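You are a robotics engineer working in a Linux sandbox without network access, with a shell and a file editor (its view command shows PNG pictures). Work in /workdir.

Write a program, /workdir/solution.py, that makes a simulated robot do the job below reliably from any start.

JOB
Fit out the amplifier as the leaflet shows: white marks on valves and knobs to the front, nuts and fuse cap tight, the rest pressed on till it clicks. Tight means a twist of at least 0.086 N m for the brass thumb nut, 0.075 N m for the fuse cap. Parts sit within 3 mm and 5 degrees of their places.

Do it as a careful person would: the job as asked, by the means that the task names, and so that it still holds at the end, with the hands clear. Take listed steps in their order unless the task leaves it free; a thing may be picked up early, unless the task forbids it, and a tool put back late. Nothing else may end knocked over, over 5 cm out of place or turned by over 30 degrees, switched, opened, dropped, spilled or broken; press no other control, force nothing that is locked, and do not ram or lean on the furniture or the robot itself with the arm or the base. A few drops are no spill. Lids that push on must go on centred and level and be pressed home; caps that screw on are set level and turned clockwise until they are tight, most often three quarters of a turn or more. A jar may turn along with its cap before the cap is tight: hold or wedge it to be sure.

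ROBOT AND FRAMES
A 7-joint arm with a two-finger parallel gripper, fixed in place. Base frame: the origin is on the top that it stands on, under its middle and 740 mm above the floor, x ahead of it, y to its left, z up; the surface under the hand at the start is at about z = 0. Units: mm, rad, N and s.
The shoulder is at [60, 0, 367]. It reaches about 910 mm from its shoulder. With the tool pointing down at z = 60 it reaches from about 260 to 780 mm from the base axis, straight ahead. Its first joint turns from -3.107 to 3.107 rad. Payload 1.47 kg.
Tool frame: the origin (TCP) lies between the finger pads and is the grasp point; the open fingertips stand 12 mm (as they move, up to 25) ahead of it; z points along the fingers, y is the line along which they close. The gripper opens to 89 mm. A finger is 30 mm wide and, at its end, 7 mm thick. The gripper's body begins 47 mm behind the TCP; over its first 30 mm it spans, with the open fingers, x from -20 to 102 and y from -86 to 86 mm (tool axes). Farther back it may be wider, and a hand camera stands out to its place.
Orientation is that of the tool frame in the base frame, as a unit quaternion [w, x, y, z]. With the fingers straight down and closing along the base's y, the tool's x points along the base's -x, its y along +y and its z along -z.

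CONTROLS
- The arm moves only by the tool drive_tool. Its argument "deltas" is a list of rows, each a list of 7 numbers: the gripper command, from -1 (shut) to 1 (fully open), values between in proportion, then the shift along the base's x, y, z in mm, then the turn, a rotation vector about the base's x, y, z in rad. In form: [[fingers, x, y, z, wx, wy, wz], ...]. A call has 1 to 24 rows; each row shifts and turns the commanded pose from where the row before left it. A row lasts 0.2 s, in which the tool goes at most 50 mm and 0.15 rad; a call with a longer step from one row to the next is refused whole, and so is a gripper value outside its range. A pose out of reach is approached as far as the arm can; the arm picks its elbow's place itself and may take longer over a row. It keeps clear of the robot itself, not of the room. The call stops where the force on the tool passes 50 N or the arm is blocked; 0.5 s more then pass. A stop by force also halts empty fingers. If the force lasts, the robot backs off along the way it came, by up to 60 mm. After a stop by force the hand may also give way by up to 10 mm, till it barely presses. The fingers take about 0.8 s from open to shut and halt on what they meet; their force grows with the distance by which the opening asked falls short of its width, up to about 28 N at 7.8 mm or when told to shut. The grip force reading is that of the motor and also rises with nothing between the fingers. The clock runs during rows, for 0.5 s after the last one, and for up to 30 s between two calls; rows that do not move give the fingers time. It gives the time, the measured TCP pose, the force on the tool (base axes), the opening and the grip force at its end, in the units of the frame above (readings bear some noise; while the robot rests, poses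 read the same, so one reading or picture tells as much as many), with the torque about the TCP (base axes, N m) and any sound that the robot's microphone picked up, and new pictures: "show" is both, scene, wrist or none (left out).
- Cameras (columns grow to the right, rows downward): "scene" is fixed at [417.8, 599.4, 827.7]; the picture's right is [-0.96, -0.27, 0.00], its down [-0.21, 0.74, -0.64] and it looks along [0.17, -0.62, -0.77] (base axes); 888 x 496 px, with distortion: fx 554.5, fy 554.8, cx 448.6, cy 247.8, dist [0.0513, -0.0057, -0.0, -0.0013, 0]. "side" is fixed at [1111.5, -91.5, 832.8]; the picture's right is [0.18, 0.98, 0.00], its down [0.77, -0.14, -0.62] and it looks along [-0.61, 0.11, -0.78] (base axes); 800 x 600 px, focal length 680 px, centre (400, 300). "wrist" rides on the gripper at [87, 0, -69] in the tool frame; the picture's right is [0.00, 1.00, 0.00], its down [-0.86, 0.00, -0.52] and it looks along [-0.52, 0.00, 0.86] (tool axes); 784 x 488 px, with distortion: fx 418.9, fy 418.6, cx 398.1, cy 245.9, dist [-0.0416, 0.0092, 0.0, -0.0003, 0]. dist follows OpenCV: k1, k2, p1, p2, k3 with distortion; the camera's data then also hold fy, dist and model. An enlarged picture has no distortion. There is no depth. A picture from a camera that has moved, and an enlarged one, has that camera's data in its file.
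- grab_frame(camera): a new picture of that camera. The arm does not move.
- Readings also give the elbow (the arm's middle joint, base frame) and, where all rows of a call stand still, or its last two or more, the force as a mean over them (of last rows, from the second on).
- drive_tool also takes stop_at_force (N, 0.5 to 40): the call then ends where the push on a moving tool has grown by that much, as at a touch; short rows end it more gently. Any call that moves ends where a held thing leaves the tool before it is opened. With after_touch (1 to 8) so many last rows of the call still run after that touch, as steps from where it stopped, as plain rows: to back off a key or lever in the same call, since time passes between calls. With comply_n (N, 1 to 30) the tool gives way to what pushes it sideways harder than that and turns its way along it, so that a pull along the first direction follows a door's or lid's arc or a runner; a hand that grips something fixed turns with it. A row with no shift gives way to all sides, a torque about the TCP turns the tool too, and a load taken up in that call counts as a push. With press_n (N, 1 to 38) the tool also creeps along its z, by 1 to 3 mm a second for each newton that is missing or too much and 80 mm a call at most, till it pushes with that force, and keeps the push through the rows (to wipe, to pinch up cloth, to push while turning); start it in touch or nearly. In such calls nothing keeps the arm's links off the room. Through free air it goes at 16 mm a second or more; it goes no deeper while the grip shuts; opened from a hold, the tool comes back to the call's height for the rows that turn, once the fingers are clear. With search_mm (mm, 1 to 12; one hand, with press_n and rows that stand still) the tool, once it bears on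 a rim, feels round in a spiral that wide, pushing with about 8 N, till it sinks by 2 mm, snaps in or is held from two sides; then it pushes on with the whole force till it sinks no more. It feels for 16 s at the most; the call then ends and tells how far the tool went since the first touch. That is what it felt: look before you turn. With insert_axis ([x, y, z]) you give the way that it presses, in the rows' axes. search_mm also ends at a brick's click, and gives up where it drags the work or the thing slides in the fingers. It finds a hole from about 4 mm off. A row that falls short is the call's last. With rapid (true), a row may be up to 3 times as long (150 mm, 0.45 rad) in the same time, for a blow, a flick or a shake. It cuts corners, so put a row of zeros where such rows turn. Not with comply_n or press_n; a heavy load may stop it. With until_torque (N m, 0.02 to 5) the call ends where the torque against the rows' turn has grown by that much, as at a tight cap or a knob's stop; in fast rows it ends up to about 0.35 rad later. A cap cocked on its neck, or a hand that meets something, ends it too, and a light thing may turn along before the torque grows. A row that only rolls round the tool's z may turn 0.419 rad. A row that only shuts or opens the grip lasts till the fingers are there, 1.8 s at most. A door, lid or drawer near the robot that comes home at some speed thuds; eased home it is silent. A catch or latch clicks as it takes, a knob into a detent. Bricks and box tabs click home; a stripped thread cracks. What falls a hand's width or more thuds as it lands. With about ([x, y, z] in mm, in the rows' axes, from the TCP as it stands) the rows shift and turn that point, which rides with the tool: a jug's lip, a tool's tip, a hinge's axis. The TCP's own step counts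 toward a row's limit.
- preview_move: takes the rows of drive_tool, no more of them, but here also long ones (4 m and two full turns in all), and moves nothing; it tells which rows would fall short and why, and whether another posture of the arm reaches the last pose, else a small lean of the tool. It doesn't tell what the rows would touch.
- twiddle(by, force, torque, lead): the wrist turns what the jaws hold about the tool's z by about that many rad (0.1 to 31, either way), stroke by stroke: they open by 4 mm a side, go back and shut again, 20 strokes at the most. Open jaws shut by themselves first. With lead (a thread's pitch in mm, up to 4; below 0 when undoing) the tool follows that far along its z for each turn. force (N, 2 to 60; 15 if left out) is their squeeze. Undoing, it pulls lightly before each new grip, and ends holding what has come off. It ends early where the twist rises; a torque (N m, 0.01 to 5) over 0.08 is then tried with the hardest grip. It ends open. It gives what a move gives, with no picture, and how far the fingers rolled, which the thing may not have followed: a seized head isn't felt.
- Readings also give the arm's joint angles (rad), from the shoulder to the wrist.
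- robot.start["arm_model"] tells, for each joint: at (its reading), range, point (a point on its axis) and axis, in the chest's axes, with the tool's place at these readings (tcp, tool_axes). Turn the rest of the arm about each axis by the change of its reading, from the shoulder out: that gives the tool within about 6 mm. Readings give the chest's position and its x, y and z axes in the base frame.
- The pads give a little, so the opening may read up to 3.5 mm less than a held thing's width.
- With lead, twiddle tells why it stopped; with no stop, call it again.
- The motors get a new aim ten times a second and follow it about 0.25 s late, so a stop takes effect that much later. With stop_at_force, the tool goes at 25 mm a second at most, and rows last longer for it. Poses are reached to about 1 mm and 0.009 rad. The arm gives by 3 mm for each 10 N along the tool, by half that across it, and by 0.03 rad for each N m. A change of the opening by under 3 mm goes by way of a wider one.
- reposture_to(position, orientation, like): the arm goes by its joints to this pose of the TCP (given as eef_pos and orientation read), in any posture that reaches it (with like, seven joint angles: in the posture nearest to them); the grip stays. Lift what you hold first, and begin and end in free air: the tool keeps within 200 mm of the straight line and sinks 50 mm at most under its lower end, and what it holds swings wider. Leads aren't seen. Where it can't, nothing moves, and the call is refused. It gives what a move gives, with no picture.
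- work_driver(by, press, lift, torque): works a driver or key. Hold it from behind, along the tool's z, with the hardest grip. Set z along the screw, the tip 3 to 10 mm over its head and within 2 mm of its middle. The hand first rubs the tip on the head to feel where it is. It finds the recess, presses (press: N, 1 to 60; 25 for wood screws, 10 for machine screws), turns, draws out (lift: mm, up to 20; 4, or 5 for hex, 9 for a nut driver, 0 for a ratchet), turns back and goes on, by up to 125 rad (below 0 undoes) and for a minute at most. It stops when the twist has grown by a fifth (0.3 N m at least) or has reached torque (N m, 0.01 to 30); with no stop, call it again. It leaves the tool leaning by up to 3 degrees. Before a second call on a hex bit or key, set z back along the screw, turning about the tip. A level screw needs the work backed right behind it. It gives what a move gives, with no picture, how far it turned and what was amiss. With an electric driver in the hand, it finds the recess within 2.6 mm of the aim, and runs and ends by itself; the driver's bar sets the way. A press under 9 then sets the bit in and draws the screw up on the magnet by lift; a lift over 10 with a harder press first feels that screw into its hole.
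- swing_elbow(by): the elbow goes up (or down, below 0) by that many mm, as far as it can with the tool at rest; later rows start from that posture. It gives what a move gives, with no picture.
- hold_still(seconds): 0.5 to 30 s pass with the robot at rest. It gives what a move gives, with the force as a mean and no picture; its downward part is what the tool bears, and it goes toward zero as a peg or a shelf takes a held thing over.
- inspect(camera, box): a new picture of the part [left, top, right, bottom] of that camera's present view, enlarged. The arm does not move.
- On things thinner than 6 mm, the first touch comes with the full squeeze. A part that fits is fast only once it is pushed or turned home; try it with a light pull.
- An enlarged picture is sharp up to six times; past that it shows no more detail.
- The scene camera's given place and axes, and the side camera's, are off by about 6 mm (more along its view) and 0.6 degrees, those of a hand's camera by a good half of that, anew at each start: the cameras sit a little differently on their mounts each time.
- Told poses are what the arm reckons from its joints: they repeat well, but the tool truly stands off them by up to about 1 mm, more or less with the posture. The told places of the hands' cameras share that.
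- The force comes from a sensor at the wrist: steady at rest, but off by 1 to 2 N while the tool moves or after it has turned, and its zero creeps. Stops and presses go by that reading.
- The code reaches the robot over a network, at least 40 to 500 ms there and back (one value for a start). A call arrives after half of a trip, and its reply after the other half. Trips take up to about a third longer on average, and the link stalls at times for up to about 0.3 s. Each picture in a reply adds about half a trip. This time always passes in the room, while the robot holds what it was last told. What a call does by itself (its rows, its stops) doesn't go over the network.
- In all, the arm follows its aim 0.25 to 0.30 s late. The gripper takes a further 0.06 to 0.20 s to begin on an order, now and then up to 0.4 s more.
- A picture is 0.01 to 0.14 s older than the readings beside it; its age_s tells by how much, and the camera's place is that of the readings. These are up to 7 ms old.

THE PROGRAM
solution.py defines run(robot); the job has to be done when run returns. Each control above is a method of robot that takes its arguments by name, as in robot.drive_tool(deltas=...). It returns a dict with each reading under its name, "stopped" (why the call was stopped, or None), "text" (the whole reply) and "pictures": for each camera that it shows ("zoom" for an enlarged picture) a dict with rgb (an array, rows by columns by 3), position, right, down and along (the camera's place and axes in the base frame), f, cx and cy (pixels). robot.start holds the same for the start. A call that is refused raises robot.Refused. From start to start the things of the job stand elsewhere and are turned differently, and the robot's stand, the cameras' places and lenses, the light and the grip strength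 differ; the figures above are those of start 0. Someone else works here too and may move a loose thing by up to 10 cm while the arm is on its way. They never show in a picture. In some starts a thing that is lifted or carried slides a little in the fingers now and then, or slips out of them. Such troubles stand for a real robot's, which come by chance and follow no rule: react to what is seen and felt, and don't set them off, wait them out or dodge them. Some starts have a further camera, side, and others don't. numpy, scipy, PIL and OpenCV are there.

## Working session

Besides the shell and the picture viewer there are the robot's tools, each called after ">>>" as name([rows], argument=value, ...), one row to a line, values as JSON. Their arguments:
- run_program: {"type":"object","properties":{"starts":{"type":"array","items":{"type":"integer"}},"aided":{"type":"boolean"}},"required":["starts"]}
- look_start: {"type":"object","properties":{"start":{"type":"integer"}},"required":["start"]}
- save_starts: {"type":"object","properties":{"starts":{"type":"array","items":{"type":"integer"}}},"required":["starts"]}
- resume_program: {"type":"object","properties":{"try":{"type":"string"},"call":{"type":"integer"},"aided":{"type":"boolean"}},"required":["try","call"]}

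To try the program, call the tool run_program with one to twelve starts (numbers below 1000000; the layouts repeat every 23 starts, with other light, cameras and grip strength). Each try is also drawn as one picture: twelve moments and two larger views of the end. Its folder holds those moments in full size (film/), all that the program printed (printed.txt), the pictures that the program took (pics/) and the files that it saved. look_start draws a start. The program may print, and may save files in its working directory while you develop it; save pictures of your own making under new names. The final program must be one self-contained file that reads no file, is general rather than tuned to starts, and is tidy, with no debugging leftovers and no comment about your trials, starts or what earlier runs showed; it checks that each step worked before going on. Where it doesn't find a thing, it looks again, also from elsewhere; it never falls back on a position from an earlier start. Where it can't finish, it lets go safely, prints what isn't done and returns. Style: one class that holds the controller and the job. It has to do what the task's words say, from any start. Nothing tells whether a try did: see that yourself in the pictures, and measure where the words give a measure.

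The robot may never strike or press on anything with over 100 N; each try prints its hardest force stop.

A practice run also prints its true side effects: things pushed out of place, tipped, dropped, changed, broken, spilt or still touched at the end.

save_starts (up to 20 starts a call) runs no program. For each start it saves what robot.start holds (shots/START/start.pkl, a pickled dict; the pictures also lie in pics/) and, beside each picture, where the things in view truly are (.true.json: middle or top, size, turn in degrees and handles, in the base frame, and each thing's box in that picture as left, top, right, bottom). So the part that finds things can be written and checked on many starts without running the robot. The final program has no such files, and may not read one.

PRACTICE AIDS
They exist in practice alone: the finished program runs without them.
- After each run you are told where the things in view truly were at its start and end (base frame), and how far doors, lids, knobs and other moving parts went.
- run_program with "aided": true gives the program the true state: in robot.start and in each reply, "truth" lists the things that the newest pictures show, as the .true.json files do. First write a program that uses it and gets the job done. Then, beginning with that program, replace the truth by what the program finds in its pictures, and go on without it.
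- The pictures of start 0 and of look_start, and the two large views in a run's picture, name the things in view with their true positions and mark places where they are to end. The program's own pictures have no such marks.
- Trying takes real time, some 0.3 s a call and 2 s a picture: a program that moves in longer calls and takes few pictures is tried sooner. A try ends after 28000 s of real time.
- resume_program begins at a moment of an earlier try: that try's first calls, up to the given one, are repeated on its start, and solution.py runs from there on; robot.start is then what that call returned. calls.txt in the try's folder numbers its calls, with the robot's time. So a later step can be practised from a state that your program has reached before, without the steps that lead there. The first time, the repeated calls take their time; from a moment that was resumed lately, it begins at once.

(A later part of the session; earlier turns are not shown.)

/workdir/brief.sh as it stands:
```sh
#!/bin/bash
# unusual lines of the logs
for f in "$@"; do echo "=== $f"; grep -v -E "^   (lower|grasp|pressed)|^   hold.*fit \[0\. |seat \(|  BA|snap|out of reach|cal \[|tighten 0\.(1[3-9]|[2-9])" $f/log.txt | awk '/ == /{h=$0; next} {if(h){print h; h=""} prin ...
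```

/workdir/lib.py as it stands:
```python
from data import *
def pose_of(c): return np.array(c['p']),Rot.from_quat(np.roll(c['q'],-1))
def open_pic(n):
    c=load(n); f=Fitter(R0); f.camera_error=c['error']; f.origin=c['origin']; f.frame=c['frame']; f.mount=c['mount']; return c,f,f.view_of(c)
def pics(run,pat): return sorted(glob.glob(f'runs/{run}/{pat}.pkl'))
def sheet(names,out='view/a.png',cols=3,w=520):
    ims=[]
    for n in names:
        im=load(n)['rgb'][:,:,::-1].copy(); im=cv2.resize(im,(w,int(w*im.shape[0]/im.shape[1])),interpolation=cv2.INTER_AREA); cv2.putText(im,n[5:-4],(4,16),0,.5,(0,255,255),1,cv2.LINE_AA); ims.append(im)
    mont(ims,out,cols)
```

```bash
cd /workdir && cut -c1-230 runs/021_start11/log.txt; grep -h hold runs/021_start1[2469]/log.txt | cut -c1-200 | awk 'NR%4==1'; ./brief.sh runs/021_start{10,20,21}
```

```text
  BA 29 0.81 17.53
  BA 28 0.19 0.39
[20 t27] cal [ 2.43  0.56 -0.39] [0.21 0.47 0.16] [500.78 -14.91  60.71] 45.13
      # 23 t 32.3 out of reach, approached as far as the arm can: row 1
[33 t56] survey (1, -1) nut(-285,88 0.83) nut(-340,88 0.80) cap(200,88 0.79) le(-320,-107 0.78) fc(-255,-107 0.78) cap(275,88 0.78) lk(200,-107 0.77) lv(-262,-2 0.74) gu(-345,-7 0.73) gu(345,-7 0.71) sk(275,-107 0.70) sv(-190,-2 0
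[33 t56] == transformer cover [-0. 62.  0.]
   grasp [-200.14   83.21  -50.  ] turn 3.0 yaw 48 lean 0 cost 20
the transformer cover is no longer where it was
   TROUBLE at [-199.37   83.87  -17.71] 1.15 times; it has an f, cx and cy of its own
[46 t84] survey (np.float64(-1.0),) nut(-285,88 0.83) nut(-340,88 0.80) cap(200,88 0.79) cap(275,88 0.78) le(-320,-107 0.78) fc(-255,-107 0.78) lk(200,-107 0.77) gu(-345,-7 0.73) lv(-262,-2 0.73) gu(345,-7 0.71) sk(275,-107 0.70) 
[46 t84] == transformer cover [-0. 62.  0.]
   grasp [-199.96   83.45  -50.  ] turn 3.0 yaw 48 lean 0 cost 20
the transformer cover is no longer where it was
   TROUBLE at [-200.07   83.16  -17.71] 1.16 times; it has an f, cx and cy of its own
[59 t110] survey (np.float64(-1.0),) nut(-285,88 0.83) nut(-340,88 0.80) cap(200,88 0.79) fc(-255,-107 0.78) cap(275,88 0.78) le(-320,-107 0.78) lk(200,-107 0.77) gu(-345,-7 0.74) lv(-262,-2 0.74) gu(345,-7 0.71) sk(275,-107 0.70)
[59 t110] == transformer cover [-0. 62.  0.]
   grasp [-199.85   83.27  -50.  ] turn 3.1 yaw 48 lean 0 cost 20
the transformer cover is no longer where it was
   TROUBLE at [-199.65   83.02  -18.11] 1.15 times; it has an f, cx and cy of its own
[72 t138] survey (np.float64(-1.0),) nut(-285,88 0.83) nut(-340,88 0.80) cap(200,88 0.79) cap(275,88 0.78) le(-320,-107 0.78) fc(-255,-107 0.78) lk(200,-107 0.77) gu(-345,-7 0.74) lv(-262,-2 0.73) gu(345,-7 0.71) sk(275,-107 0.70)
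[72 t138] == transformer cover [-0. 62.  0.]
   grasp [-199.9    83.23  -50.  ] turn 3.1 yaw 48 lean 0 cost 20
the transformer cover is no longer where it was
   TROUBLE at [-199.65   83.16  -18.81] 1.14 times; it has an f, cx and cy of its own
[85 t165] survey (np.float64(-1.0),) nut(-285,88 0.82) cap(200,88 0.79) nut(-340,88 0.79) cap(275,88 0.78) le(-320,-107 0.78) lk(200,-107 0.77) fc(-255,-107 0.77) lv(-262,-2 0.73) gu(-345,-7 0.73) gu(345,-7 0.71) sk(275,-107 0.70)
Stopped: the transformer cover is no longer where it was.
Not done: transformer cover, brass thumb nut, brass thumb nut, capacitor, capacitor, small valve, small valve, large valve, large valve, valve guard, valve guard, fuse, fuse cap, lamp lens, large knob, small knob
real 258 wall 21 fitted 0
=== runs/021_start10
[33 t48] survey (1, -1) nut(-286,88 0.83) nut(-341,89 0.79) cap(199,87 0.78) cap(274,87 0.76) lk(199,-108 0.76) gu(-348,-8 0.76) le(-321,-106 0.76) fc(-256,-107 0.75) lv(-263,-2 0.71) gu(344,-8 0.69) sv(-191,-2
[33 t48] == transformer cover [-0. 62.  0.]
   hold [ 0.32 -0.36 32.64] tilt [-89.67   0.48   0.  ] op 70.0 fit [ 0.    0.59  0.57 -0.94  0.03  0.13] true-est [ 0.57  0.32 -0.65] yaw 0.0
   hold [ 0.11 -0.68 32.6 ] tilt [-89.62   0.86  -0.12] op 70.0 fit [ 0.    0.62  0.64  0.72  0.01 -0.02] true-est [ 0.81  0.83 -1.41] yaw 0.2
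   hold [ 0.01 -0.5  32.78] tilt [-89.6    0.57  -0.14] op 70.0 fit [ 0.    0.62  0.59  0.74  0.   -0.15] true-est [ 1.57  1.3  -1.6 ] yaw 0.2
[61 t92] == brass thumb nut [-22.  62.  47.]
   hold [ 0.8  -0.46 28.75] tilt [-110.     -0.09    0.22] op 17.2 fit [ 0.    0.83  0.81  0.54  0.04 -0.71] true-est [ 0.17  1.25 -0.64] yaw -1.1
   hold [ 0.  -0.5 28.6] tilt [-110.     -0.01    0.23] op 17.2 fit [ 0.    0.87  0.88 -0.03  0.    0.25] true-est [ 0.48  0.51 -0.3 ] yaw -1.0
   hold [ 0.24 -0.61 28.55] tilt [-110.     -0.11    0.22] op 17.2 fit [ 0.    0.84  0.85  3.03 -0.03 -2.4 ] true-est [-0.09  0.67 -0.45] yaw -0.9
[156 t226] == brass thumb nut [22. 62. 47.]
   hold [-0.02 -0.55 29.34] tilt [-89.89  -0.16   0.25] op 18.0 fit [ 0.    0.89  0.9   0.55  0.03 -0.45] true-est [ 0.97  1.18 -1.04] yaw -0.1
   hold [ 0.43 -0.84 29.38] tilt [-89.9   -0.12   0.22] op 18.0 fit [ 0.    0.82  0.8  -1.14  0.01  0.95] true-est [ 0.19  0.55 -0.48] yaw 0.1
   hold [-0.3  -0.82 29.25] tilt [-89.89  -0.17   0.22] op 18.0 fit [ 0.    0.93  0.87 -1.38 -0.02  1.4 ] true-est [ 0.01  0.85 -0.95] yaw 0.3
[245 t359]   tighten 0.122
[254 t367] == capacitor [-90.  62.   0.]
   hold [ 5.27 -0.26 40.16] tilt [-80.16   8.09  -0.4 ] op 29.6 fit [ 0.    0.75  0.74 -0.19 -0.    0.2 ] true-est [ 0.51  1.36 -1.18] yaw -0.1
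   hold [ 5.12 -0.49 40.04] tilt [-80.14   8.11  -0.5 ] op 29.6 fit [ 0.    0.78  0.79  0.22 -0.   -0.08] true-est [ 0.24  0.55 -1.41] yaw -0.2
   hold [ 4.99 -0.34 39.99] tilt [-80.14   7.96  -0.5 ] op 29.6 fit [ 0.    0.78  0.78  0.35  0.01 -0.18] true-est [-0.27  1.17 -0.67] yaw -0.2
[276 t395] == capacitor [90. 62.  0.]
   hold [-8.09 -0.49 40.45] tilt [ 40.06 -13.3   -0.05] op 29.6 fit [ 0.    0.72  0.86 -0.37 -0.07  0.91] true-est [ 0.6   0.34 -0.68] yaw -0.1
   hold [-8.21 -0.49 40.34] tilt [ 40.06 -14.32  -0.04] op 29.6 fit [ 0.    0.64  0.86 -0.86  0.25  0.53] true-est [ 1.07  1.49 -0.62] yaw 0.9
   hold [-8.4  -0.61 40.29] tilt [ 40.05 -15.2   -0.09] op 29.6 fit [ 0.    0.62  0.81 -1.33  0.09  0.33] true-est [1.17 0.92 0.06] yaw 0.3
   hold [-8.95 -0.69 40.19] tilt [ 40.04 -15.17  -0.12] op 29.6 fit [ 0.    0.64  0.75 -2.    0.06  1.14] true-est [ 2.04  1.36 -0.93] yaw 0.8
      # 299 t 429.4 the tool went since the first touch: [-1.7, 0.1, -9.3]
      # 299 t 429.4 stopped in row 2: it sank and bears again, or is held from two sides; the commanded pose is now the measured one
[302 t432] == small valve [-31.  -0.   0.]
   hold [-0.05 -0.67 62.59] tilt [-72.76  -0.12  -0.21] op 27.2 fit [ 0.    0.69  0.7   0.69 -0.05 -1.22] true-est [ 0.    0.98 -1.19] yaw -0.1
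   hold [ 0.11 -0.6  62.64] tilt [-72.57  -0.12  -0.21] op 27.2 fit [ 0.    0.76  0.67 -1.06 -0.06 -1.02] true-est [ 0.36  1.32 -1.04] yaw 0.2
   hold [-0.02 -0.18 62.64] tilt [-72.6   -0.18  -0.19] op 27.2 fit [ 0.    0.68  0.62 -1.24 -0.1  -1.41] true-est [ 0.39  0.62 -0.74] yaw 0.1
[345 t488] == small valve [31.  0.  0.]
   hold [-0.13 -0.44 62.78] tilt [-90.1   -0.19  -0.16] op 28.4 fit [ 0.    0.67  0.71  0.12 -0.02  0.22] true-est [ 0.59  0.91 -1.08] yaw -0.2
   hold [-0.55 -0.4  62.73] tilt [-89.99  -0.3   -0.26] op 28.4 fit [ 0.    0.71  0.65 -0.47  0.03 -0.09] true-est [ 0.05  1.18 -1.24] yaw 0.2
   hold [-0.24 -0.22 62.75] tilt [-89.94  -0.47  -0.28] op 28.4 fit [ 0.    0.69  0.64 -1.09 -0.04 -1.7 ] true-est [ 0.53  0.8  -0.65] yaw 0.3
[380 t532] == large valve [-90.   0.   0.]
   hold [-0.01 -0.78 71.72] tilt [-141.99    0.23    0.17] op 31.6 fit [ 0.    0.67  0.68 -0.01  0.05 -0.86] true-est [ 0.61  0.67 -1.42] yaw -0.6
   hold [ 0.17 -0.43 71.72] tilt [-141.74    0.47    0.17] op 31.6 fit [ 0.    0.67  0.68  0.02 -0.   -0.11] true-est [-0.07  0.35 -1.32] yaw -0.9
   hold [-0.15 -0.21 71.7 ] tilt [-141.69    0.49    0.13] op 31.2 fit [ 0.    0.63  0.64 -0.17 -0.02  0.09] true-est [ 0.36  0.82 -0.8 ] yaw -0.3
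[413 t570] == large valve [90. -0.  0.]
   hold [ 0.72 -0.78 71.75] tilt [-39.88   0.78   0.03] op 32.0 fit [ 0.    0.71  0.68  0.13 -0.01 -0.16] true-est [ 0.33  1.18 -1.25] yaw -0.1
   hold [ 0.87 -0.67 71.7 ] tilt [-38.9    0.62   0.1 ] op 32.0 fit [ 0.    0.68  0.7  -0.08  0.03  0.64] true-est [ 0.36  0.52 -1.01] yaw 0.8
   hold [ 0.55 -0.46 71.7 ] tilt [-38.98   0.54  -0.  ] op 32.0 fit [ 0.    0.69  0.7   0.12 -0.02  0.05] true-est [ 0.32  1.24 -1.5 ] yaw 1.2
      # 438 t 597.8 the tool went since the first touch: [-0.3, -0.8, -0.8]
      # 438 t 597.8 stopped in row 2: it sank and bears again, or is held from two sides; the commanded pose is now the measured one
[441 t602] == valve guard [-90.   0.   0.]
   hold [-8.37 -0.66 76.84] tilt [-150.19   -6.81   -0.03] op 44.0 fit [ 0.    0.85  0.86 -0.04  0.01  0.06] true-est [ 0.26  0.99 -0.86] yaw -0.1
   hold [-8.48 -0.58 76.67] tilt [-150.19   -6.87   -0.05] op 44.0 fit [ 0.    0.84  0.84 -0.06  0.02  0.06] true-est [ 0.4   1.13 -0.49] yaw -0.1
   hold [-8.58 -0.63 76.72] tilt [-150.19   -6.91   -0.05] op 44.0 fit [ 0.    0.81  0.81  0.08  0.02 -0.06] true-est [-0.4   0.45 -0.75] yaw 0.0
[468 t637] == valve guard [90. -0.  0.]
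   hold [ 0.48 -0.35 76.57] tilt [-90.05  -0.03  -0.1 ] op 44.8 fit [ 0.    0.74  0.84 -0.64  0.23  0.44] true-est [ 0.73  0.98 -0.37] yaw -0.1
   hold [ 1.05 -0.25 76.25] tilt [-90.04   0.19  -0.29] op 44.8 fit [ 0.    0.82  0.81 -0.14  0.03  0.12] true-est [ 0.02  0.47 -0.74] yaw -0.1
   hold [ 0.84 -0.27 76.09] tilt [-90.04   0.25  -0.43] op 44.8 fit [ 0.    0.84  0.83  0.06 -0.01 -0.  ] true-est [-0.02  0.86  0.21] yaw 0.0
[497 t673] == fuse [-96. -54.   0.]
   hold [ 0.   -0.38 46.81] tilt [-90.51  -0.06  -0.05] op 6.0 fit [ 0.    0.95  0.95 -1.86 -0.03  1.79] true-est [ 0.32  0.98 -1.41] yaw -0.1
   hold [-0.06 -0.59 46.8 ] tilt [-90.51  -0.06  -0.08] op 6.0 fit [ 0.    0.9   0.83 -0.21 -0.02  1.97] true-est [ 0.64  1.28 -1.29] yaw -0.4
   hold [-0.32 -0.57 46.77] tilt [-90.51   0.08  -0.06] op 6.0 fit [ 0.    0.87  0.8  -2.17 -0.05  2.31] true-est [ 0.84  1.56 -0.97] yaw 0.1
   hold [-0.15 -0.54 46.78] tilt [-90.51  -0.13  -0.05] op 6.0 fit [ 0.    0.88  0.81 -1.77 -0.05  1.67] true-est [ 0.86  1.19 -1.28] yaw 0.1
      ## 028, 1.915, 0.026, 0.642, -0.873] | elbow: [265.0, -13.0, 581.9] | joints allow a turn about the tool's z of: [4.538, -2.793] | the tool went since the first touch: [-1.7, 0.7, -17.9] | chest position:
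      # 521 t 698.2 the tool went since the first touch: [-1.7, 0.7, -17.9]
      # 521 t 698.2 stopped in row 2: it sank and bears again, or is held from two sides; the commanded pose is now the measured one
[524 t701] == fuse cap [-96. -54.  12.]
   hold [-0.69 -0.28 31.56] tilt [-89.68   0.29  -0.35] op 22.0 fit [ 0.    0.66  0.64  1.03 -0.07 -0.66] true-est [ 1.99  0.81 -1.47] yaw -0.1
   hold [-0.26 -0.47 31.43] tilt [-89.68   0.31  -0.4 ] op 22.0 fit [ 0.    0.77  0.61  1.93 -0.11 -1.23] true-est [ 0.57  1.67 -1.33] yaw -0.2
   hold [-0.16 -0.34 31.36] tilt [-89.68   0.21  -0.45] op 22.0 fit [ 0.    0.78  0.67  0.52 -0.05 -0.57] true-est [ 0.44  1.06 -0.66] yaw -0.2
[634 t811]   tighten 0.017
[646 t822]   tighten 0.010
[666 t839]   tighten 0.125
[676 t848] == lamp lens [-52. -54.   0.]
   hold [ 7.54 -0.79 30.9 ] tilt [-0.35 13.73  0.12] op 16.8 fit [ 0.    0.72  0.67  2.51 -0.04 -2.69] true-est [-0.31  0.93 -0.44] yaw -0.1
   hold [ 6.62 -0.41 30.91] tilt [-0.35 14.24  0.12] op 16.8 fit [ 0.    0.8   0.77  0.19  0.02 -0.44] true-est [-0.13  0.86 -1.1 ] yaw -0.2
   hold [ 6.94 -0.29 30.84] tilt [-0.35 13.96  0.1 ] op 16.8 fit [ 0.    0.72  0.71  2.26  0.05 -1.07] true-est [ 0.44  1.03 -0.84] yaw -0.4
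   hold [ 7.1  -0.42 30.74] tilt [-0.34 13.97  0.06] op 16.8 fit [ 0.    0.78  0.75  0.97 -0.02 -0.52] true-est [ 0.05  0.43 -1.09] yaw 0.2
      # 701 t 877.4 the tool went since the first touch: [-0.8, 0.1, -4.8]
      # 701 t 877.4 stopped in row 2: it sank and bears again, or is held from two sides; the commanded pose is now the measured one
[704 t880] == large knob [  0. -54.   3.]
   hold [ 0.55 -0.46 28.26] tilt [-89.6   -0.04  -0.04] op 36.0 fit [ 0.    0.68  0.74 -0.31  0.    0.31] true-est [ 0.69  1.35 -1.16] yaw -0.3
   hold [ 0.75 -0.55 28.16] tilt [-89.61   0.21  -0.08] op 36.0 fit [ 0.    0.73  0.74 -0.11  0.01  0.07] true-est [ 0.01  1.09 -1.16] yaw -0.3
   hold [ 0.71 -0.55 28.11] tilt [-89.62   0.29  -0.15] op 36.0 fit [ 0.    0.74  0.76 -0.06  0.    0.02] true-est [ 0.77  0.84 -1.01] yaw -0.2
   hold [ 0.95 -0.71 28.03] tilt [-89.45   0.42  -0.19] op 36.0 fit [ 0.    0.79  0.78 -0.3  -0.    0.21] true-est [ 0.33  0.56 -0.24] yaw -0.1
      # 727 t 903.9 the tool went since the first touch: [-0.3, 0.0, -0.7]
      # 727 t 903.9 stopped in row 2: it sank and bears again, or is held from two sides; the commanded pose is now the measured one
[730 t906] == small knob [ 70. -54.   3.]
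   hold [ 2.67 -0.54 29.91] tilt [-98.62   6.67  -0.01] op 21.6 fit [ 0.    0.71  0.58  1.43  0.11 -0.85] true-est [ 1.76  0.63 -1.74] yaw -0.5
   hold [ 2.69 -0.71 29.8 ] tilt [-98.25   6.58  -0.01] op 21.6 fit [ 0.    0.61  0.63  0.54 -0.02 -0.4 ] true-est [ 1.47  0.42 -1.79] yaw -0.7
   hold [ 2.71 -0.67 29.74] tilt [-98.12   6.64   0.01] op 21.6 fit [ 0.    0.65  0.67  0.59 -0.02 -0.43] true-est [ 1.76  1.13 -1.87] yaw -0.0
   hold [ 2.89 -0.56 29.68] tilt [-97.9    6.57   0.03] op 21.6 fit [ 0.    0.65  0.62  1.   -0.09 -0.74] true-est [ 1.59  0.66 -1.91] yaw 0.2
      # 752 t 931.7 the tool went since the first touch: [-1.5, -0.4, -10.7]
      # 752 t 931.7 stopped in row 2: it sank and bears again, or is held from two sides; the commanded pose is now the measured one
real 1263 wall 23 fitted 16
=== runs/021_start20
[34 t54] survey (1, -1) nut(-285,88 0.84) nut(-339,88 0.81) cap(275,88 0.80) cap(200,88 0.80) lk(200,-107 0.80) le(-319,-107 0.78) fc(-255,-107 0.78) gu(-344,-7 0.72) lv(-262,-2 0.71) sv(-190,-2 0.71) sk(275,-1
[34 t54] == transformer cover [ 0. 62.  0.]
   hold [-0.13  0.21 33.24] tilt [-90.05  -0.15  -0.13] op 70.1 fit [ 0.    0.52  0.61  0.4  -0.31 -0.57] true-est [ 0.73 -0.45 -0.44] yaw 0.4
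   hold [-0.11  0.4  33.46] tilt [-89.93   0.09  -0.16] op 70.1 fit [ 0.    0.6   0.59  0.05 -0.01 -0.05] true-est [ 1.32  0.03 -1.76] yaw -0.1
[54 t92] == brass thumb nut [-22.  62.  47.]
   hold [ 0.55 -0.03 28.75] tilt [-109.95   -0.42    0.07] op 17.3 fit [ 0.    0.85  0.87 -0.29  0.01  0.37] true-est [-0.24 -0.11 -0.34] yaw -0.0
   hold [ 0.   -0.1  28.61] tilt [-109.95   -0.72    0.06] op 17.3 fit [ 0.    0.83  0.87 -1.36 -0.01  1.11] true-est [-0.54  0.72 -1.42] yaw -0.0
   hold [ 0.38 -0.05 28.65] tilt [-109.95   -0.67    0.06] op 17.3 fit [ 0.    0.85  0.81  3.19 -0.08 -2.56] true-est [-0.49  1.12 -0.94] yaw 0.1
[142 t215]   tighten 0.001
[157 t228]   tighten 0.000
[178 t253] == brass thumb nut [22. 62. 47.]
   !! ELSEWHERE [181 t258] ['take', 'approach', 'sight'] {'name': 'brass thumb nut', 'centre': [692.0, -260.0, 19.0], 'yaw': 130.0, 'tilt': 0, 'foot_top_z': [12.0, 26.0]} [-308.57   36.98  -41.83]
the brass thumb nut is no longer where it was
   TROUBLE at [-340.44   87.97    4.47] 2.94 times; it has an f, cx and cy of its own
[189 t268] survey (np.float64(-1.0),) nut(-307,38 0.84) cap(275,88 0.80) cap(200,88 0.80) lk(200,-107 0.80) le(-320,-107 0.79) fc(-255,-107 0.77) lv(-262,-2 0.73) gu(-345,-7 0.70) sk(275,-107 0.70) sv(-190,-2 0
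[189 t268] == brass thumb nut [22. 62. 47.]
   hold [-6.35  0.19 30.6 ] tilt [-90.39 -14.11  -0.2 ] op 18.0 fit [ 0.    0.91  0.92 -0.18  0.01  0.25] true-est [ 1.5   0.07 -0.9 ] yaw -5.0
   hold [-6.76 -0.11 30.46] tilt [-90.39 -14.03  -0.23] op 18.0 fit [ 0.    0.89  0.76 -1.93  0.08  3.11] true-est [-0.03  0.83 -1.44] yaw -5.4
   hold [-6.31  0.21 30.62] tilt [-90.39 -14.1   -0.22] op 18.0 fit [ 0.    0.87  0.87 -0.35 -0.    0.39] true-est [ 0.23  0.49 -1.32] yaw -5.2
[271 t396] == capacitor [-90.  62.   0.]
   hold [ 4.4  -0.13 40.52] tilt [-79.89   7.63   0.1 ] op 29.5 fit [ 0.    0.78  0.78 -0.06  0.    0.01] true-est [-0.04  0.44 -1.46] yaw -0.0
< truncated lines 140-149 >
....71 -0.68 -0.02  0.17] true-est [ 0.98  0.07 -1.54] yaw 0.1
[354 t501] == small valve [31.  0.  0.]
   hold [-0.31 -0.29 62.64] tilt [-89.95  -0.52  -0.13] op 28.3 fit [ 0.    0.74  0.7   0.28 -0.04 -1.79] true-est [ 0.68  0.43 -1.93] yaw 0.3
   hold [-0.61 -0.14 62.6 ] tilt [-89.77  -0.75  -0.04] op 28.3 fit [ 0.    0.79  0.76  0.64 -0.05 -1.83] true-est [ 0.95  0.64 -0.9 ] yaw -0.1
[389 t545] == large valve [-90.  -0.   0.]
   hold [ 0.57  0.78 72.08] tilt [-141.21    0.5    -0.21] op 31.7 fit [ 0.    0.64  0.64 -0.29 -0.02  0.43] true-est [ 0.56 -0.23 -1.99] yaw -0.7
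   hold [ 0.21  0.97 72.03] tilt [-141.85    0.25   -0.24] op 31.7 fit [ 0.    0.64  0.64 -0.16 -0.05  0.85] true-est [ 0.21 -0.79 -1.83] yaw -0.9
   hold [ 0.3   0.61 71.99] tilt [-141.71    0.19   -0.39] op 31.7 fit [ 0.    0.7   0.69 -0.04 -0.06  0.63] true-est [ 0.34 -0.53 -2.3 ] yaw -0.7
[417 t579] == large valve [90.  0.  0.]
   hold [-0.08  0.44 71.41] tilt [-38.74  -0.34  -0.16] op 31.9 fit [ 0.    0.71  0.71  0.06 -0.    0.09] true-est [ 1.25  0.41 -2.1 ] yaw 0.5
   hold [-0.11  0.16 71.37] tilt [-38.95  -0.56  -0.19] op 31.9 fit [ 0.    0.69  0.71 -0.1   0.01  0.75] true-est [ 0.05  0.29 -1.17] yaw 0.9
   hold [ 0.06  0.36 71.38] tilt [-38.89  -0.6   -0.2 ] op 31.9 fit [ 0.    0.73  0.73  0.16 -0.02 -0.49] true-est [ 0.1   0.94 -1.47] yaw 0.9
[444 t612] == valve guard [-90.  -0.   0.]
   hold [-9.13 -0.53 76.88] tilt [-149.96   -7.23    0.3 ] op 43.9 fit [ 0.    0.86  0.86 -0.05 -0.01  0.04] true-est [-0.21 -0.68 -0.86] yaw -0.0
   hold [-9.32 -0.38 76.73] tilt [-149.95   -7.12    0.37] op 43.9 fit [ 0.    0.84  0.83  0.04 -0.01  0.01] true-est [-0.12  0.85 -1.02] yaw -0.0
   hold [-9.2  -0.42 76.57] tilt [-149.95   -7.24    0.39] op 43.9 fit [ 0.    0.84  0.85  0.06 -0.02 -0.01] true-est [ 0.29  0.35 -0.99] yaw 0.1
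[466 t643] == valve guard [90.  0.  0.]
   hold [ 0.06  0.04 76.79] tilt [-90.1   -0.41  -0.1 ] op 44.9 fit [ 0.    0.88  0.88 -0.25  0.01  0.21] true-est [ 0.25 -0.25 -0.59] yaw -0.0
   hold [-0.27  0.27 76.93] tilt [-90.1   -0.37  -0.14] op 44.9 fit [ 0.    0.88  0.87  0.15 -0.02 -0.09] true-est [-0.12  0.43 -1.14] yaw 0.1
   hold [-0.16  0.07 77.04] tilt [-90.1   -0.37  -0.12] op 44.9 fit [ 0.    0.88  0.88  0.04 -0.   -0.03] true-est [ 0.17  0.25 -0.83] yaw 0.1
[490 t675] == fuse [-96. -54.   0.]
   hold [-0.28 -0.31 46.45] tilt [-89.73   0.13  -0.02] op 6.0 fit [ 0.    0.9   0.84 -2.12  0.02  2.31] true-est [ 0.67 -0.17 -0.85] yaw -0.0
   hold [-0.15 -0.18 46.45] tilt [-89.73   0.07  -0.  ] op 6.0 fit [ 0.    0.75  0.86 -0.07  0.03  1.92] true-est [ 0.84 -0.23 -0.85] yaw -0.0
   hold [-0.39 -0.17 46.42] tilt [-89.73   0.23   0.01] op 6.0 fit [ 0.    0.79  0.87 -3.96  0.1   1.71] true-est [ 1.19  0.67 -1.52] yaw -0.0
   hold [-0.02 -0.37 46.43] tilt [-89.73   0.05  -0.02] op 6.0 fit [ 0.    0.93  0.93 -1.58  0.01  1.3 ] true-est [ 0.26  0.28 -1.33] yaw -0.0
      # 511 t 716.2 the tool went since the first touch: [0.4, -0.8, -1.7]
[515 t720] == fuse cap [-96. -54.  12.]
   hold [ 0.15  0.26 32.47] tilt [-89.84   0.11  -0.2 ] op 22.1 fit [ 0.    0.85  0.86  0.44 -0.01 -0.62] true-est [ 0.6   0.12 -0.97] yaw -0.0
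   hold [ 0.24  0.18 32.58] tilt [-89.84   0.18  -0.2 ] op 22.1 fit [ 0.    0.8   0.68  1.36  0.01 -1.02] true-est [ 0.06 -0.11 -0.78] yaw 0.3
   hold [-0.01  0.13 32.59] tilt [-89.84   0.13  -0.16] op 22.1 fit [ 0.    0.78  0.75  0.3  -0.   -0.38] true-est [ 0.67  0.52 -1.39] yaw -0.3
[613 t823]   tighten 0.028
[625 t834]   tighten 0.007
[650 t856]   tighten 0.038
[662 t867]   tighten 0.014
[687 t889]   tighten 0.110
[696 t898] == lamp lens [-52. -54.   0.]
   hold [ 5.49  0.15 30.37] tilt [ 0.36 14.31 -0.27] op 16.8 fit [ 0.    0.75  0.66  2.29 -0.04 -0.96] true-est [-0.32  0.89 -1.56] yaw -0.0
   hold [ 5.08 -0.13 30.35] tilt [ 0.37 14.36 -0.29] op 16.8 fit [ 0.    0.79  0.83  1.18 -0.03 -0.66] true-est [ 0.29 -0.17 -0.65] yaw -0.1
   hold [ 5.52  0.21 30.24] tilt [ 0.36 14.14 -0.26] op 16.8 fit [ 0.    0.77  0.72  1.3  -0.08 -0.72] true-est [-0.06  0.25 -1.61] yaw -0.1
[718 t924] == large knob [ -0. -54.   3.]
   hold [ 1.13 -0.14 27.87] tilt [-89.33   0.03  -0.34] op 36.0 fit [ 0.    0.74  0.68  0.48 -0.04 -0.37] true-est [ 0.4   0.63 -1.27] yaw -0.1
   hold [ 0.88 -0.11 27.76] tilt [-89.41  -0.08  -0.32] op 36.0 fit [ 0.    0.76  0.72  0.42 -0.01 -0.3 ] true-est [ 0.26 -0.04 -0.55] yaw -0.1
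   hold [ 1.24  0.18 27.73] tilt [-89.22  -0.13  -0.3 ] op 36.0 fit [ 0.    0.74  0.74  0.02 -0.01 -0.05] true-est [ 0.73  0.38 -0.62] yaw -0.0
   hold [ 0.99  0.15 27.63] tilt [-89.36   0.01  -0.31] op 36.0 fit [ 0.    0.74  0.73  0.2  -0.02 -0.19] true-est [ 0.48  0.02 -1.03] yaw -0.0
      # 743 t 950.8 the tool went since the first touch: [0.2, -0.3, -0.8]
      # 743 t 950.8 stopped in row 2: it sank and bears again, or is held from two sides; the commanded pose is now the measured one
[746 t953] == small knob [ 70. -54.   3.]
   hold [ 2.6  -0.19 29.85] tilt [-98.76   6.88  -0.07] op 21.6 fit [ 0.    0.69  0.59  1.55 -0.04 -0.85] true-est [ 0.38 -1.01 -1.5 ] yaw -1.2
   hold [ 3.25 -0.08 29.83] tilt [-98.14   6.66  -0.07] op 21.6 fit [ 0.    0.79  0.64  2.2  -0.08 -1.43] true-est [ 0.35  0.28 -1.36] yaw -0.3
   hold [ 3.36  0.06 29.81] tilt [-98.04   6.66  -0.07] op 21.6 fit [ 0.    0.79  0.72  1.8  -0.07 -1.12] true-est [ 1.05  0.01 -1.33] yaw -0.7
   hold [ 3.26  0.1  29.79] tilt [-97.89   6.82  -0.06] op 21.6 fit [ 0.    0.74  0.63  1.65 -0.02 -1.  ] true-est [ 0.81 -0.77 -0.57] yaw 0.0
      # 764 t 974.3 the tool went since the first touch: [-0.1, -0.2, -0.7]
      # 764 t 974.3 stopped in row 2: it sank and bears again, or is held from two sides; the commanded pose is now the measured one
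real 1292 wall 26 fitted 16
=== runs/021_start21
[34 t52] survey (1, -1) nut(-285,88 0.83) nut(-340,88 0.80) fc(-255,-106 0.80) cap(200,88 0.79) cap(275,88 0.79) le(-320,-106 0.79) lk(200,-106 0.78) lv(-262,-2 0.76) gu(-345,-7 0.72) sk(275,-106 0.71) sv(-190,
[34 t52] == transformer cover [-0. 62.  0.]
   hold [ 0.14 -0.19 33.11] tilt [-90.26  -0.15  -0.14] op 70.0 fit [ 0.    0.63  0.63 -0.03 -0.02 -0.07] true-est [-0.21  0.91 -0.51] yaw -0.1
   hold [-0.11 -0.07 32.96] tilt [-90.14  -0.03  -0.18] op 70.0 fit [ 0.    0.63  0.63  0.82 -0.03 -0.03] true-est [ 0.17  1.22 -0.76] yaw 0.2
   hold [-0.31 -0.16 32.81] tilt [-90.11  -0.08  -0.2 ] op 70.0 fit [ 0.    0.62  0.63 -0.15  0.    0.04] true-est [ 0.41  1.54 -0.61] yaw 0.2
[56 t92] == brass thumb nut [-22.  62.  47.]
   hold [ 0.59 -0.36 28.68] tilt [-110.2    -0.33   -0.15] op 17.2 fit [ 0.    0.82  0.83 -0.17  0.01 -0.03] true-est [ 0.34  1.65 -0.58] yaw -3.0
   hold [ 0.43 -0.47 28.63] tilt [-110.2    -0.28   -0.16] op 17.2 fit [ 0.    0.85  0.89 -1.74  0.01  1.49] true-est [-0.36 -0.01 -0.63] yaw -3.2
   hold [ 0.92 -0.55 28.67] tilt [-110.2    -0.22   -0.17] op 17.2 fit [ 0.    0.85  0.77  2.28 -0.03 -1.95] true-est [-0.91  0.56 -0.07] yaw -3.0
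[154 t233] == brass thumb nut [22. 62. 47.]
   hold [-0.07 -0.31 28.92] tilt [-90.    -0.12   0.01] op 18.0 fit [ 0.    0.93  0.92 -0.15 -0.   -0.02] true-est [-0.55  1.42  0.48] yaw -0.0
   hold [-0.83 -0.34 28.79] tilt [-90.    -0.05   0.  ] op 17.6 fit [ 0.    0.77  0.82 -2.3  -0.03  1.99] true-est [-0.34 -0.31 -0.58] yaw -10.8
   hold [ 0.16 -0.31 28.82] tilt [-90.    -0.17  -0.  ] op 17.6 fit [ 0.    0.84  0.85 -0.82 -0.01  0.68] true-est [-0.83  0.76 -0.52] yaw -10.7
[228 t350]   tighten 0.015
[243 t364]   tighten 0.015
[263 t387] == capacitor [-90.  62.   0.]
   hold [ 4.71 -0.14 40.87] tilt [-80.15   7.42   0.05] op 29.5 fit [ 0.    0.8   0.81  0.23  0.01 -0.39] true-est [ 1.05  1.15 -0.07] yaw -0.0
   hold [ 4.67 -0.14 41.05] tilt [-80.14   7.38  -0.01] op 29.5 fit [ 0.    0.81  0.82  0.44 -0.   -0.47] true-est [-0.79  0.98 -0.  ] yaw -0.4
   hold [ 4.75 -0.07 41.08] tilt [-80.14   7.52  -0.04] op 29.5 fit [ 0.    0.8   0.78  0.16  0.01 -0.25] true-est [-0.45  0.86 -0.29] yaw 0.2
[286 t417] == capacitor [90. 62.  0.]
   hold [-7.4  -0.16 40.31] tilt [ 40.29 -13.88  -0.52] op 30.0 fit [ 0.    0.87  0.88 -0.09 -0.01  0.11] true-est [-0.68  0.12 -0.06] yaw -0.1
   hold [-7.48 -0.17 40.01] tilt [ 40.27 -13.92  -0.59] op 30.0 fit [ 0.    0.92  0.92 -0.06  0.    0.15] true-est [0.76 1.45 0.25] yaw 0.1
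   hold [-7.89 -0.32 39.71] tilt [ 40.29 -13.95  -0.53] op 30.0 fit [ 0.    0.89  0.89  0.01 -0.    0.08] true-est [-0.28  1.11  0.4 ] yaw 0.0
   hold [-7.72  0.29 39.68] tilt [ 40.3  -13.9   -0.47] op 30.0 fit [ 0.    0.84  0.74 -0.95 -0.12  0.54] true-est [-0.03  1.03  0.42] yaw -0.1
      # 311 t 457.1 the tool went since the first touch: [0.2, 1.2, -5.3]
      # 311 t 457.1 stopped in row 2: it sank and bears again, or is held from two sides; the commanded pose is now the measured one
[314 t460] == small valve [-31.  -0.   0.]
   hold [ 0.39 -0.23 62.84] tilt [-73.55  -0.16  -0.15] op 27.1 fit [ 0.    0.67  0.7   1.1   0.03 -1.81] true-est [-0.59  0.53 -0.24] yaw -0.5
   hold [ 0.08 -0.3  62.88] tilt [-73.48  -0.52  -0.08] op 27.1 fit [ 0.    0.74  0.72 -0.69 -0.07 -0.86] true-est [-0.19  0.61 -0.28] yaw -0.1
   hold [ 0.16 -0.36 62.83] tilt [-73.51  -0.68  -0.12] op 27.1 fit [ 0.    0.74  0.67  0.22  0.03 -1.1 ] true-est [-0.1   1.   -0.03] yaw -0.1
[350 t512] == small valve [31.  0.  0.]
   hold [-0.76  0.04 62.87] tilt [-90.08  -0.32   0.  ] op 28.3 fit [ 0.    0.73  0.77  0.06 -0.01  0.71] true-est [ 1.39  0.59 -1.17] yaw -0.0
   hold [-1.57 -0.22 62.84] tilt [-90.08  -0.41  -0.1 ] op 28.3 fit [ 0.    0.75  0.75  0.17 -0.01 -0.1 ] true-est [ 0.89  1.48 -1.24] yaw -0.4
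   hold [-1.31 -0.27 62.79] tilt [-90.04  -0.47  -0.13] op 28.3 fit [ 0.    0.77  0.75 -0.05  0.02  1.3 ] true-est [ 0.76  1.32 -0.99] yaw 0.3
[386 t559] == large valve [-90.  -0.   0.]
   hold [-0.53  0.52 71.51] tilt [-141.35   -0.22   -0.21] op 31.6 fit [ 0.    0.69  0.7  -0.04 -0.    0.13] true-est [ 0.85  1.28 -0.12] yaw -0.5
   hold [-0.71  0.92 71.46] tilt [-141.37   -0.08   -0.2 ] op 31.9 fit [ 0.    0.7   0.7  -0.05 -0.03  0.53] true-est [ 0.8   0.62 -0.37] yaw -0.2
[412 t592] == large valve [90. -0.  0.]
   hold [-0.31 -0.17 71.68] tilt [-37.4    0.62   0.3 ] op 31.9 fit [ 0.    0.57  0.58 -0.3  -0.02  0.87] true-est [ 0.17  0.44 -1.28] yaw 1.6
   hold [-0.15 -0.24 71.68] tilt [-36.54   0.51   0.19] op 31.9 fit [ 0.    0.58  0.54  0.48  0.03 -0.9 ] true-est [-0.46  0.92 -1.06] yaw 2.8
   hold [-0.28  0.16 71.64] tilt [-36.03   0.68   0.24] op 31.9 fit [ 0.    0.56  0.56  0.37  0.03 -0.32] true-est [ 0.64  1.04 -1.44] yaw 3.4
[438 t625] == valve guard [-90.  -0.   0.]
   hold [-8.94 -0.05 77.28] tilt [-150.47   -6.79   -0.04] op 43.9 fit [ 0.    0.88  0.88 -0.08 -0.03  0.07] true-est [0.9  1.53 0.41] yaw -0.0
   hold [-8.64 -0.16 77.45] tilt [-150.47   -6.75   -0.06] op 43.9 fit [ 0.    0.84  0.83  0.05 -0.02 -0.04] true-est [-1.29  0.54 -0.49] yaw -0.1
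   hold [-8.59 -0.31 77.24] tilt [-150.47   -6.72   -0.09] op 43.9 fit [ 0.    0.86  0.85 -0.04  0.    0.06] true-est [-1.58  1.01 -0.4 ] yaw 0.1
[463 t660] == valve guard [90. -0.  0.]
   hold [ 0.4  -0.1  76.76] tilt [-90.1   -0.23  -0.33] op 44.9 fit [ 0.    0.87  0.88 -0.1  -0.    0.14] true-est [ 0.41  1.42 -0.06] yaw -0.0
   hold [ 0.19  0.46 76.58] tilt [-90.1   -0.32  -0.35] op 44.9 fit [ 0.    0.83  0.82 -0.07 -0.    0.06] true-est [0.66 0.56 0.02] yaw -0.3
   hold [ 0.32  0.24 76.57] tilt [-90.1   -0.3   -0.45] op 44.9 fit [ 0.    0.86  0.85 -0.03  0.02  0.02] true-est [0.52 1.14 0.53] yaw -0.3
[492 t699] == fuse [-96. -54.   0.]
   hold [-0.43  0.03 46.12] tilt [-89.89  -0.28  -0.01] op 6.5 fit [ 0.    0.88  0.95 -1.97  0.06  1.94] true-est [-0.35  1.82  0.17] yaw -0.0
   hold [-0.47 -0.33 46.13] tilt [-89.89  -0.29  -0.06] op 6.5 fit [ 0.    0.89  0.88 -1.95 -0.06  1.89] true-est [ 0.47  1.   -0.23] yaw -0.0
   hold [-0.54 -0.27 46.12] tilt [-89.89  -0.26  -0.08] op 6.5 fit [ 0.    0.99  0.95 -1.99 -0.08  1.9 ] true-est [-0.16  1.37 -0.12] yaw -0.0
[516 t727] == fuse cap [-96. -54.  12.]
   hold [-0.02 -0.42 31.96] tilt [-89.89   0.04  -0.17] op 22.1 fit [ 0.    0.76  0.7   0.07  0.02 -0.16] true-est [-0.16  1.47 -0.76] yaw -0.0
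   hold [ 0.13 -0.37 31.95] tilt [-89.89  -0.05  -0.22] op 22.1 fit [ 0.    0.81  0.81  0.37 -0.03 -0.54] true-est [-0.38  1.19  0.15] yaw -0.1
   hold [ 0.02 -0.28 31.81] tilt [-89.89   0.1   -0.26] op 22.1 fit [ 0.    0.82  0.79  0.14 -0.01 -0.31] true-est [ 0.42  0.98 -0.81] yaw 0.4
[621 t842]   tighten 0.015
[633 t853]   tighten 0.025
[655 t874]   tighten 0.017
[667 t886]   tighten 0.020
[687 t905]   tighten 0.028
[699 t916]   tighten 0.021
[724 t940]   tighten 0.112
[734 t949] == lamp lens [-52. -54.   0.]
   hold [ 5.51 -0.25 30.56] tilt [ 0.24 14.25 -0.14] op 17.2 fit [ 0.    0.74  0.74  1.1  -0.11 -0.59] true-est [-1.11 -0.69 -0.12] yaw -0.0
   hold [ 5.25 -0.4  30.55] tilt [ 0.25 14.2  -0.19] op 17.2 fit [ 0.    0.8   0.77  1.53  0.04 -0.85] true-est [-0.29  0.79  0.37] yaw -0.1
   hold [ 4.98 -0.28 30.53] tilt [ 0.26 14.1  -0.22] op 17.2 fit [ 0.    0.81  0.74  1.51  0.04 -0.89] true-est [-0.21  1.03 -0.59] yaw -0.2
[753 t973] == large knob [ -0. -54.   3.]
   hold [-0.07 -0.37 28.48] tilt [-89.57   0.14   0.  ] op 36.0 fit [ 0.    0.8   0.73  0.35  0.02 -0.26] true-est [-0.54  1.22  0.22] yaw -0.1
   hold [-0.2  -0.49 28.32] tilt [-89.43  -0.02   0.01] op 36.0 fit [ 0.    0.75  0.76 -0.17 -0.    0.13] true-est [ 0.09  1.1  -0.22] yaw 0.0
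   hold [-0.52 -0.27 28.28] tilt [-89.39   0.08   0.03] op 36.0 fit [ 0.    0.79  0.8  -0.13 -0.    0.07] true-est [-0.2   1.1   0.32] yaw 0.1
   hold [-0.3  -0.25 28.32] tilt [-89.42   0.04   0.03] op 36.0 fit [ 0.    0.81  0.81 -0.26  0.01  0.13] true-est [0.08 1.16 0.58] yaw 0.0
      # 772 t 996.6 the tool went since the first touch: [-0.1, 0.2, -0.7]
      # 772 t 996.6 stopped in row 2: it sank and bears again, or is held from two sides; the commanded pose is now the measured one
[775 t999] == small knob [ 70. -54.   3.]
   hold [ 2.9  -0.21 29.66] tilt [-100.02    6.92   -0.13] op 21.6 fit [ 0.    0.8   0.69  1.37  0.   -0.74] true-est [ 2.19  0.7  -0.67] yaw -0.9
   hold [ 2.62 -0.14 29.63] tilt [-111.48    6.6    -0.13] op 21.6 fit [ 0.    0.7   0.69  1.35 -0.04 -0.84] true-est [ 1.4   1.45 -0.91] yaw -0.6
   hold [ 2.84 -0.06 29.66] tilt [-111.83    6.53   -0.16] op 21.6 fit [ 0.    0.71  0.69  0.85 -0.01 -0.62] true-est [ 0.86  1.3  -0.9 ] yaw -1.4
   hold [ 2.58  0.11 29.65] tilt [-111.61    6.47   -0.16] op 21.6 fit [ 0.    0.72  0.7   1.38 -0.03 -0.83] true-est [ 1.57  0.7  -0.44] yaw -0.7
      ## 173, 2.279, -0.168, 0.578, -0.099] | elbow: [221.2, 8.0, 617.0] | joints allow a turn about the tool's z of: [4.014, -3.491] | the tool went since the first touch: [-0.9, -0.3, -9.3] | chest position: 
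      # 797 t 1025.2 the tool went since the first touch: [-0.9, -0.3, -9.3]
      # 797 t 1025.2 stopped in row 2: it sank and bears again, or is held from two sides; the commanded pose is now the measured one
real 1378 wall 34 fitted 16
```

```bash
cd /workdir && sed -i 's/hold\.\*fit \\\[0\\\. /hold.*fit \\[ ?0\\. /' brief.sh && sed -i 's/|snap|/|snap|it sank and bears|/' brief.sh && cat brief.sh && for s in 10 20 21; do grep -E "==|lower|first touch:" runs/021_start$s/log.txt | grep -v "##" | awk '/==/{printf "\n%s %s: ",$4,$5; next} /lower/{printf "L%s xy %s%s%s F%s%s%s%s; ",$2,$4,$5,$6,$7,$8,$9,$10; next} {printf "S%s%s%s; ",$(NF-2),$(NF-1),$NF}' | grep " S\|;S"; done; awk '$1>=720 && $1<=728' runs/021_start10/trace.txt | cut -c1-250
```

```text
#!/bin/bash
# unusual lines of the logs
for f in "$@"; do echo "=== $f"; grep -v -E "^   (lower|grasp|pressed)|^   hold.*fit \[ ?0\. |seat \(|  BA|snap|it sank and bears|out of reach|cal \[|tighten 0\.(1[3-9]|[2-9])" $f/log.txt | awk '/ == /{h=$0; next} {if(h){print h; h=""} print}' | cut -c1-${W:-210}; done
capacitor [90.: L9.7 xy [0.560.23][-0.7, F0.0,-0.2]; S[-1.7,0.1,-9.3]; 
large valve: L12.6 xy [0.240.19][-0.6, F-0.5,0.4]; S[-0.3,-0.8,-0.8]; 
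fuse [-96.: L17.8 xy [0.970.2] F[0.0,0.1,-0.1]; S[-1.7,0.7,-17.9]; 
lamp lens: L5.5 xy [0.22-0.14] F[-0.6,0.4,0.4]; S[-0.8,0.1,-4.8]; 
large knob: L9.8 xy [-0.090.12][-0.2, F0.0,0.2]; S[-0.3,0.0,-0.7]; 
small knob: L10.4 xy [0.070.27][-0.4, F-0.2,0.5]; S[-1.5,-0.4,-10.7]; 
fuse [-96.: L16.9 xy [0.5-0.14] F[0.0,0.2,0.0]; S[0.4,-0.8,-1.7]; 
large knob: L10.0 xy [0.820.33][-0.1, F-0.4,0.3]; S[0.2,-0.3,-0.8]; 
small knob: L9.7 xy [0.31-0.01] F[-0.1,-0.3,0.4]; S[-0.1,-0.2,-0.7]; 
capacitor [90.: L8.6 xy [-0.66-0.18][-0.3, F0.2,-0.8]; S[0.2,1.2,-5.3]; 
large knob: L9.9 xy [-0.070.05][-0.3, F-0.1,0.2]; S[-0.1,0.2,-0.7]; 
small knob: L9.9 xy [-0.070.19][-0.4, F-0.4,0.6]; S[-0.9,-0.3,-9.3]; 
720 hover/travel t 897.3 n 3 g -1.00 [ -0.12   0.2  -56.27   0.    -0.    -0.  ] {} p [539.0, 22.8, 126.0] F [0.2, 0.3, -0.6] M [-0.03, 0.01, 0.01] op 36.0 24.2 el [215.1, 2.0, 620.9] drive_tool q7 -0.733 []
722 hover t 898.8 n 4 g -1.00 [ -0.3   -0.54 -18.02  -0.     0.01  -0.  ] {'stop_at_force': 4} p [538.9, 22.2, 108.1] F [0.0, 0.1, -0.2] M [-0.01, 0.01, 0.0] op 36.0 24.6 el [227.1, 3.1, 614.1] drive_tool q7 -0.719 []
724 insert/align t 899.8 n 1 g -1.00 [-0.19 -0.14 -2.08  0.    0.   -0.  ] {} p [538.6, 22.1, 106.3] F [0.2, -0.1, -0.1] M [0.01, 0.04, 0.0] op 36.0 24.7 el [228.1, 3.0, 612.9] drive_tool q7 -0.719 []
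725 insert/lower t 901.5 n 13 g -1.00 [ -0.07  -0.11 -18.35   0.    -0.    -0.  ] {'stop_at_force': 4} p [538.4, 22.1, 101.8] F [-0.2, 0.0, 0.2] M [0.0, 0.04, 0.0] op 36.0 24.6 el [229.9, 2.9, 611.0] drive_tool q7 -0.719 ["stopped in row 6: the force
727 insert t 903.9 n 2 g -1.00 [0. 0. 0. 0. 0. 0.] {'press_n': 8, 'search_mm': 4, 'insert_axis': [0, 0, -1]} p [537.5, 22.1, 92.4] F [0.5, 0.0, 0.1] M [0.02, 0.09, 0.01] op 36.0 24.6 el [236.0, 3.1, 606.9] drive_tool q7 -0.717 ['the tool went since t
728 release t 904.9 n 1 g -0.01 [0. 0. 0. 0. 0. 0.] {} p [537.6, 22.1, 92.3] F [0.3, 0.4, -0.1] M [-0.06, 0.05, 0.0] op 44.0 0.0 el [236.0, 3.1, 606.9] drive_tool q7 -0.717 []
```

```bash
cd /workdir && python -c "
from lib import *
N=pics('021_start11','*cov_sight')[:2]+pics('021_start21','*lv_measure_hold')[-1:]+pics('021_start21','*sk_measure_hold')[-1:]
sheet(N,'view/a.png',2,640)
"
```

```text
(no output)
```

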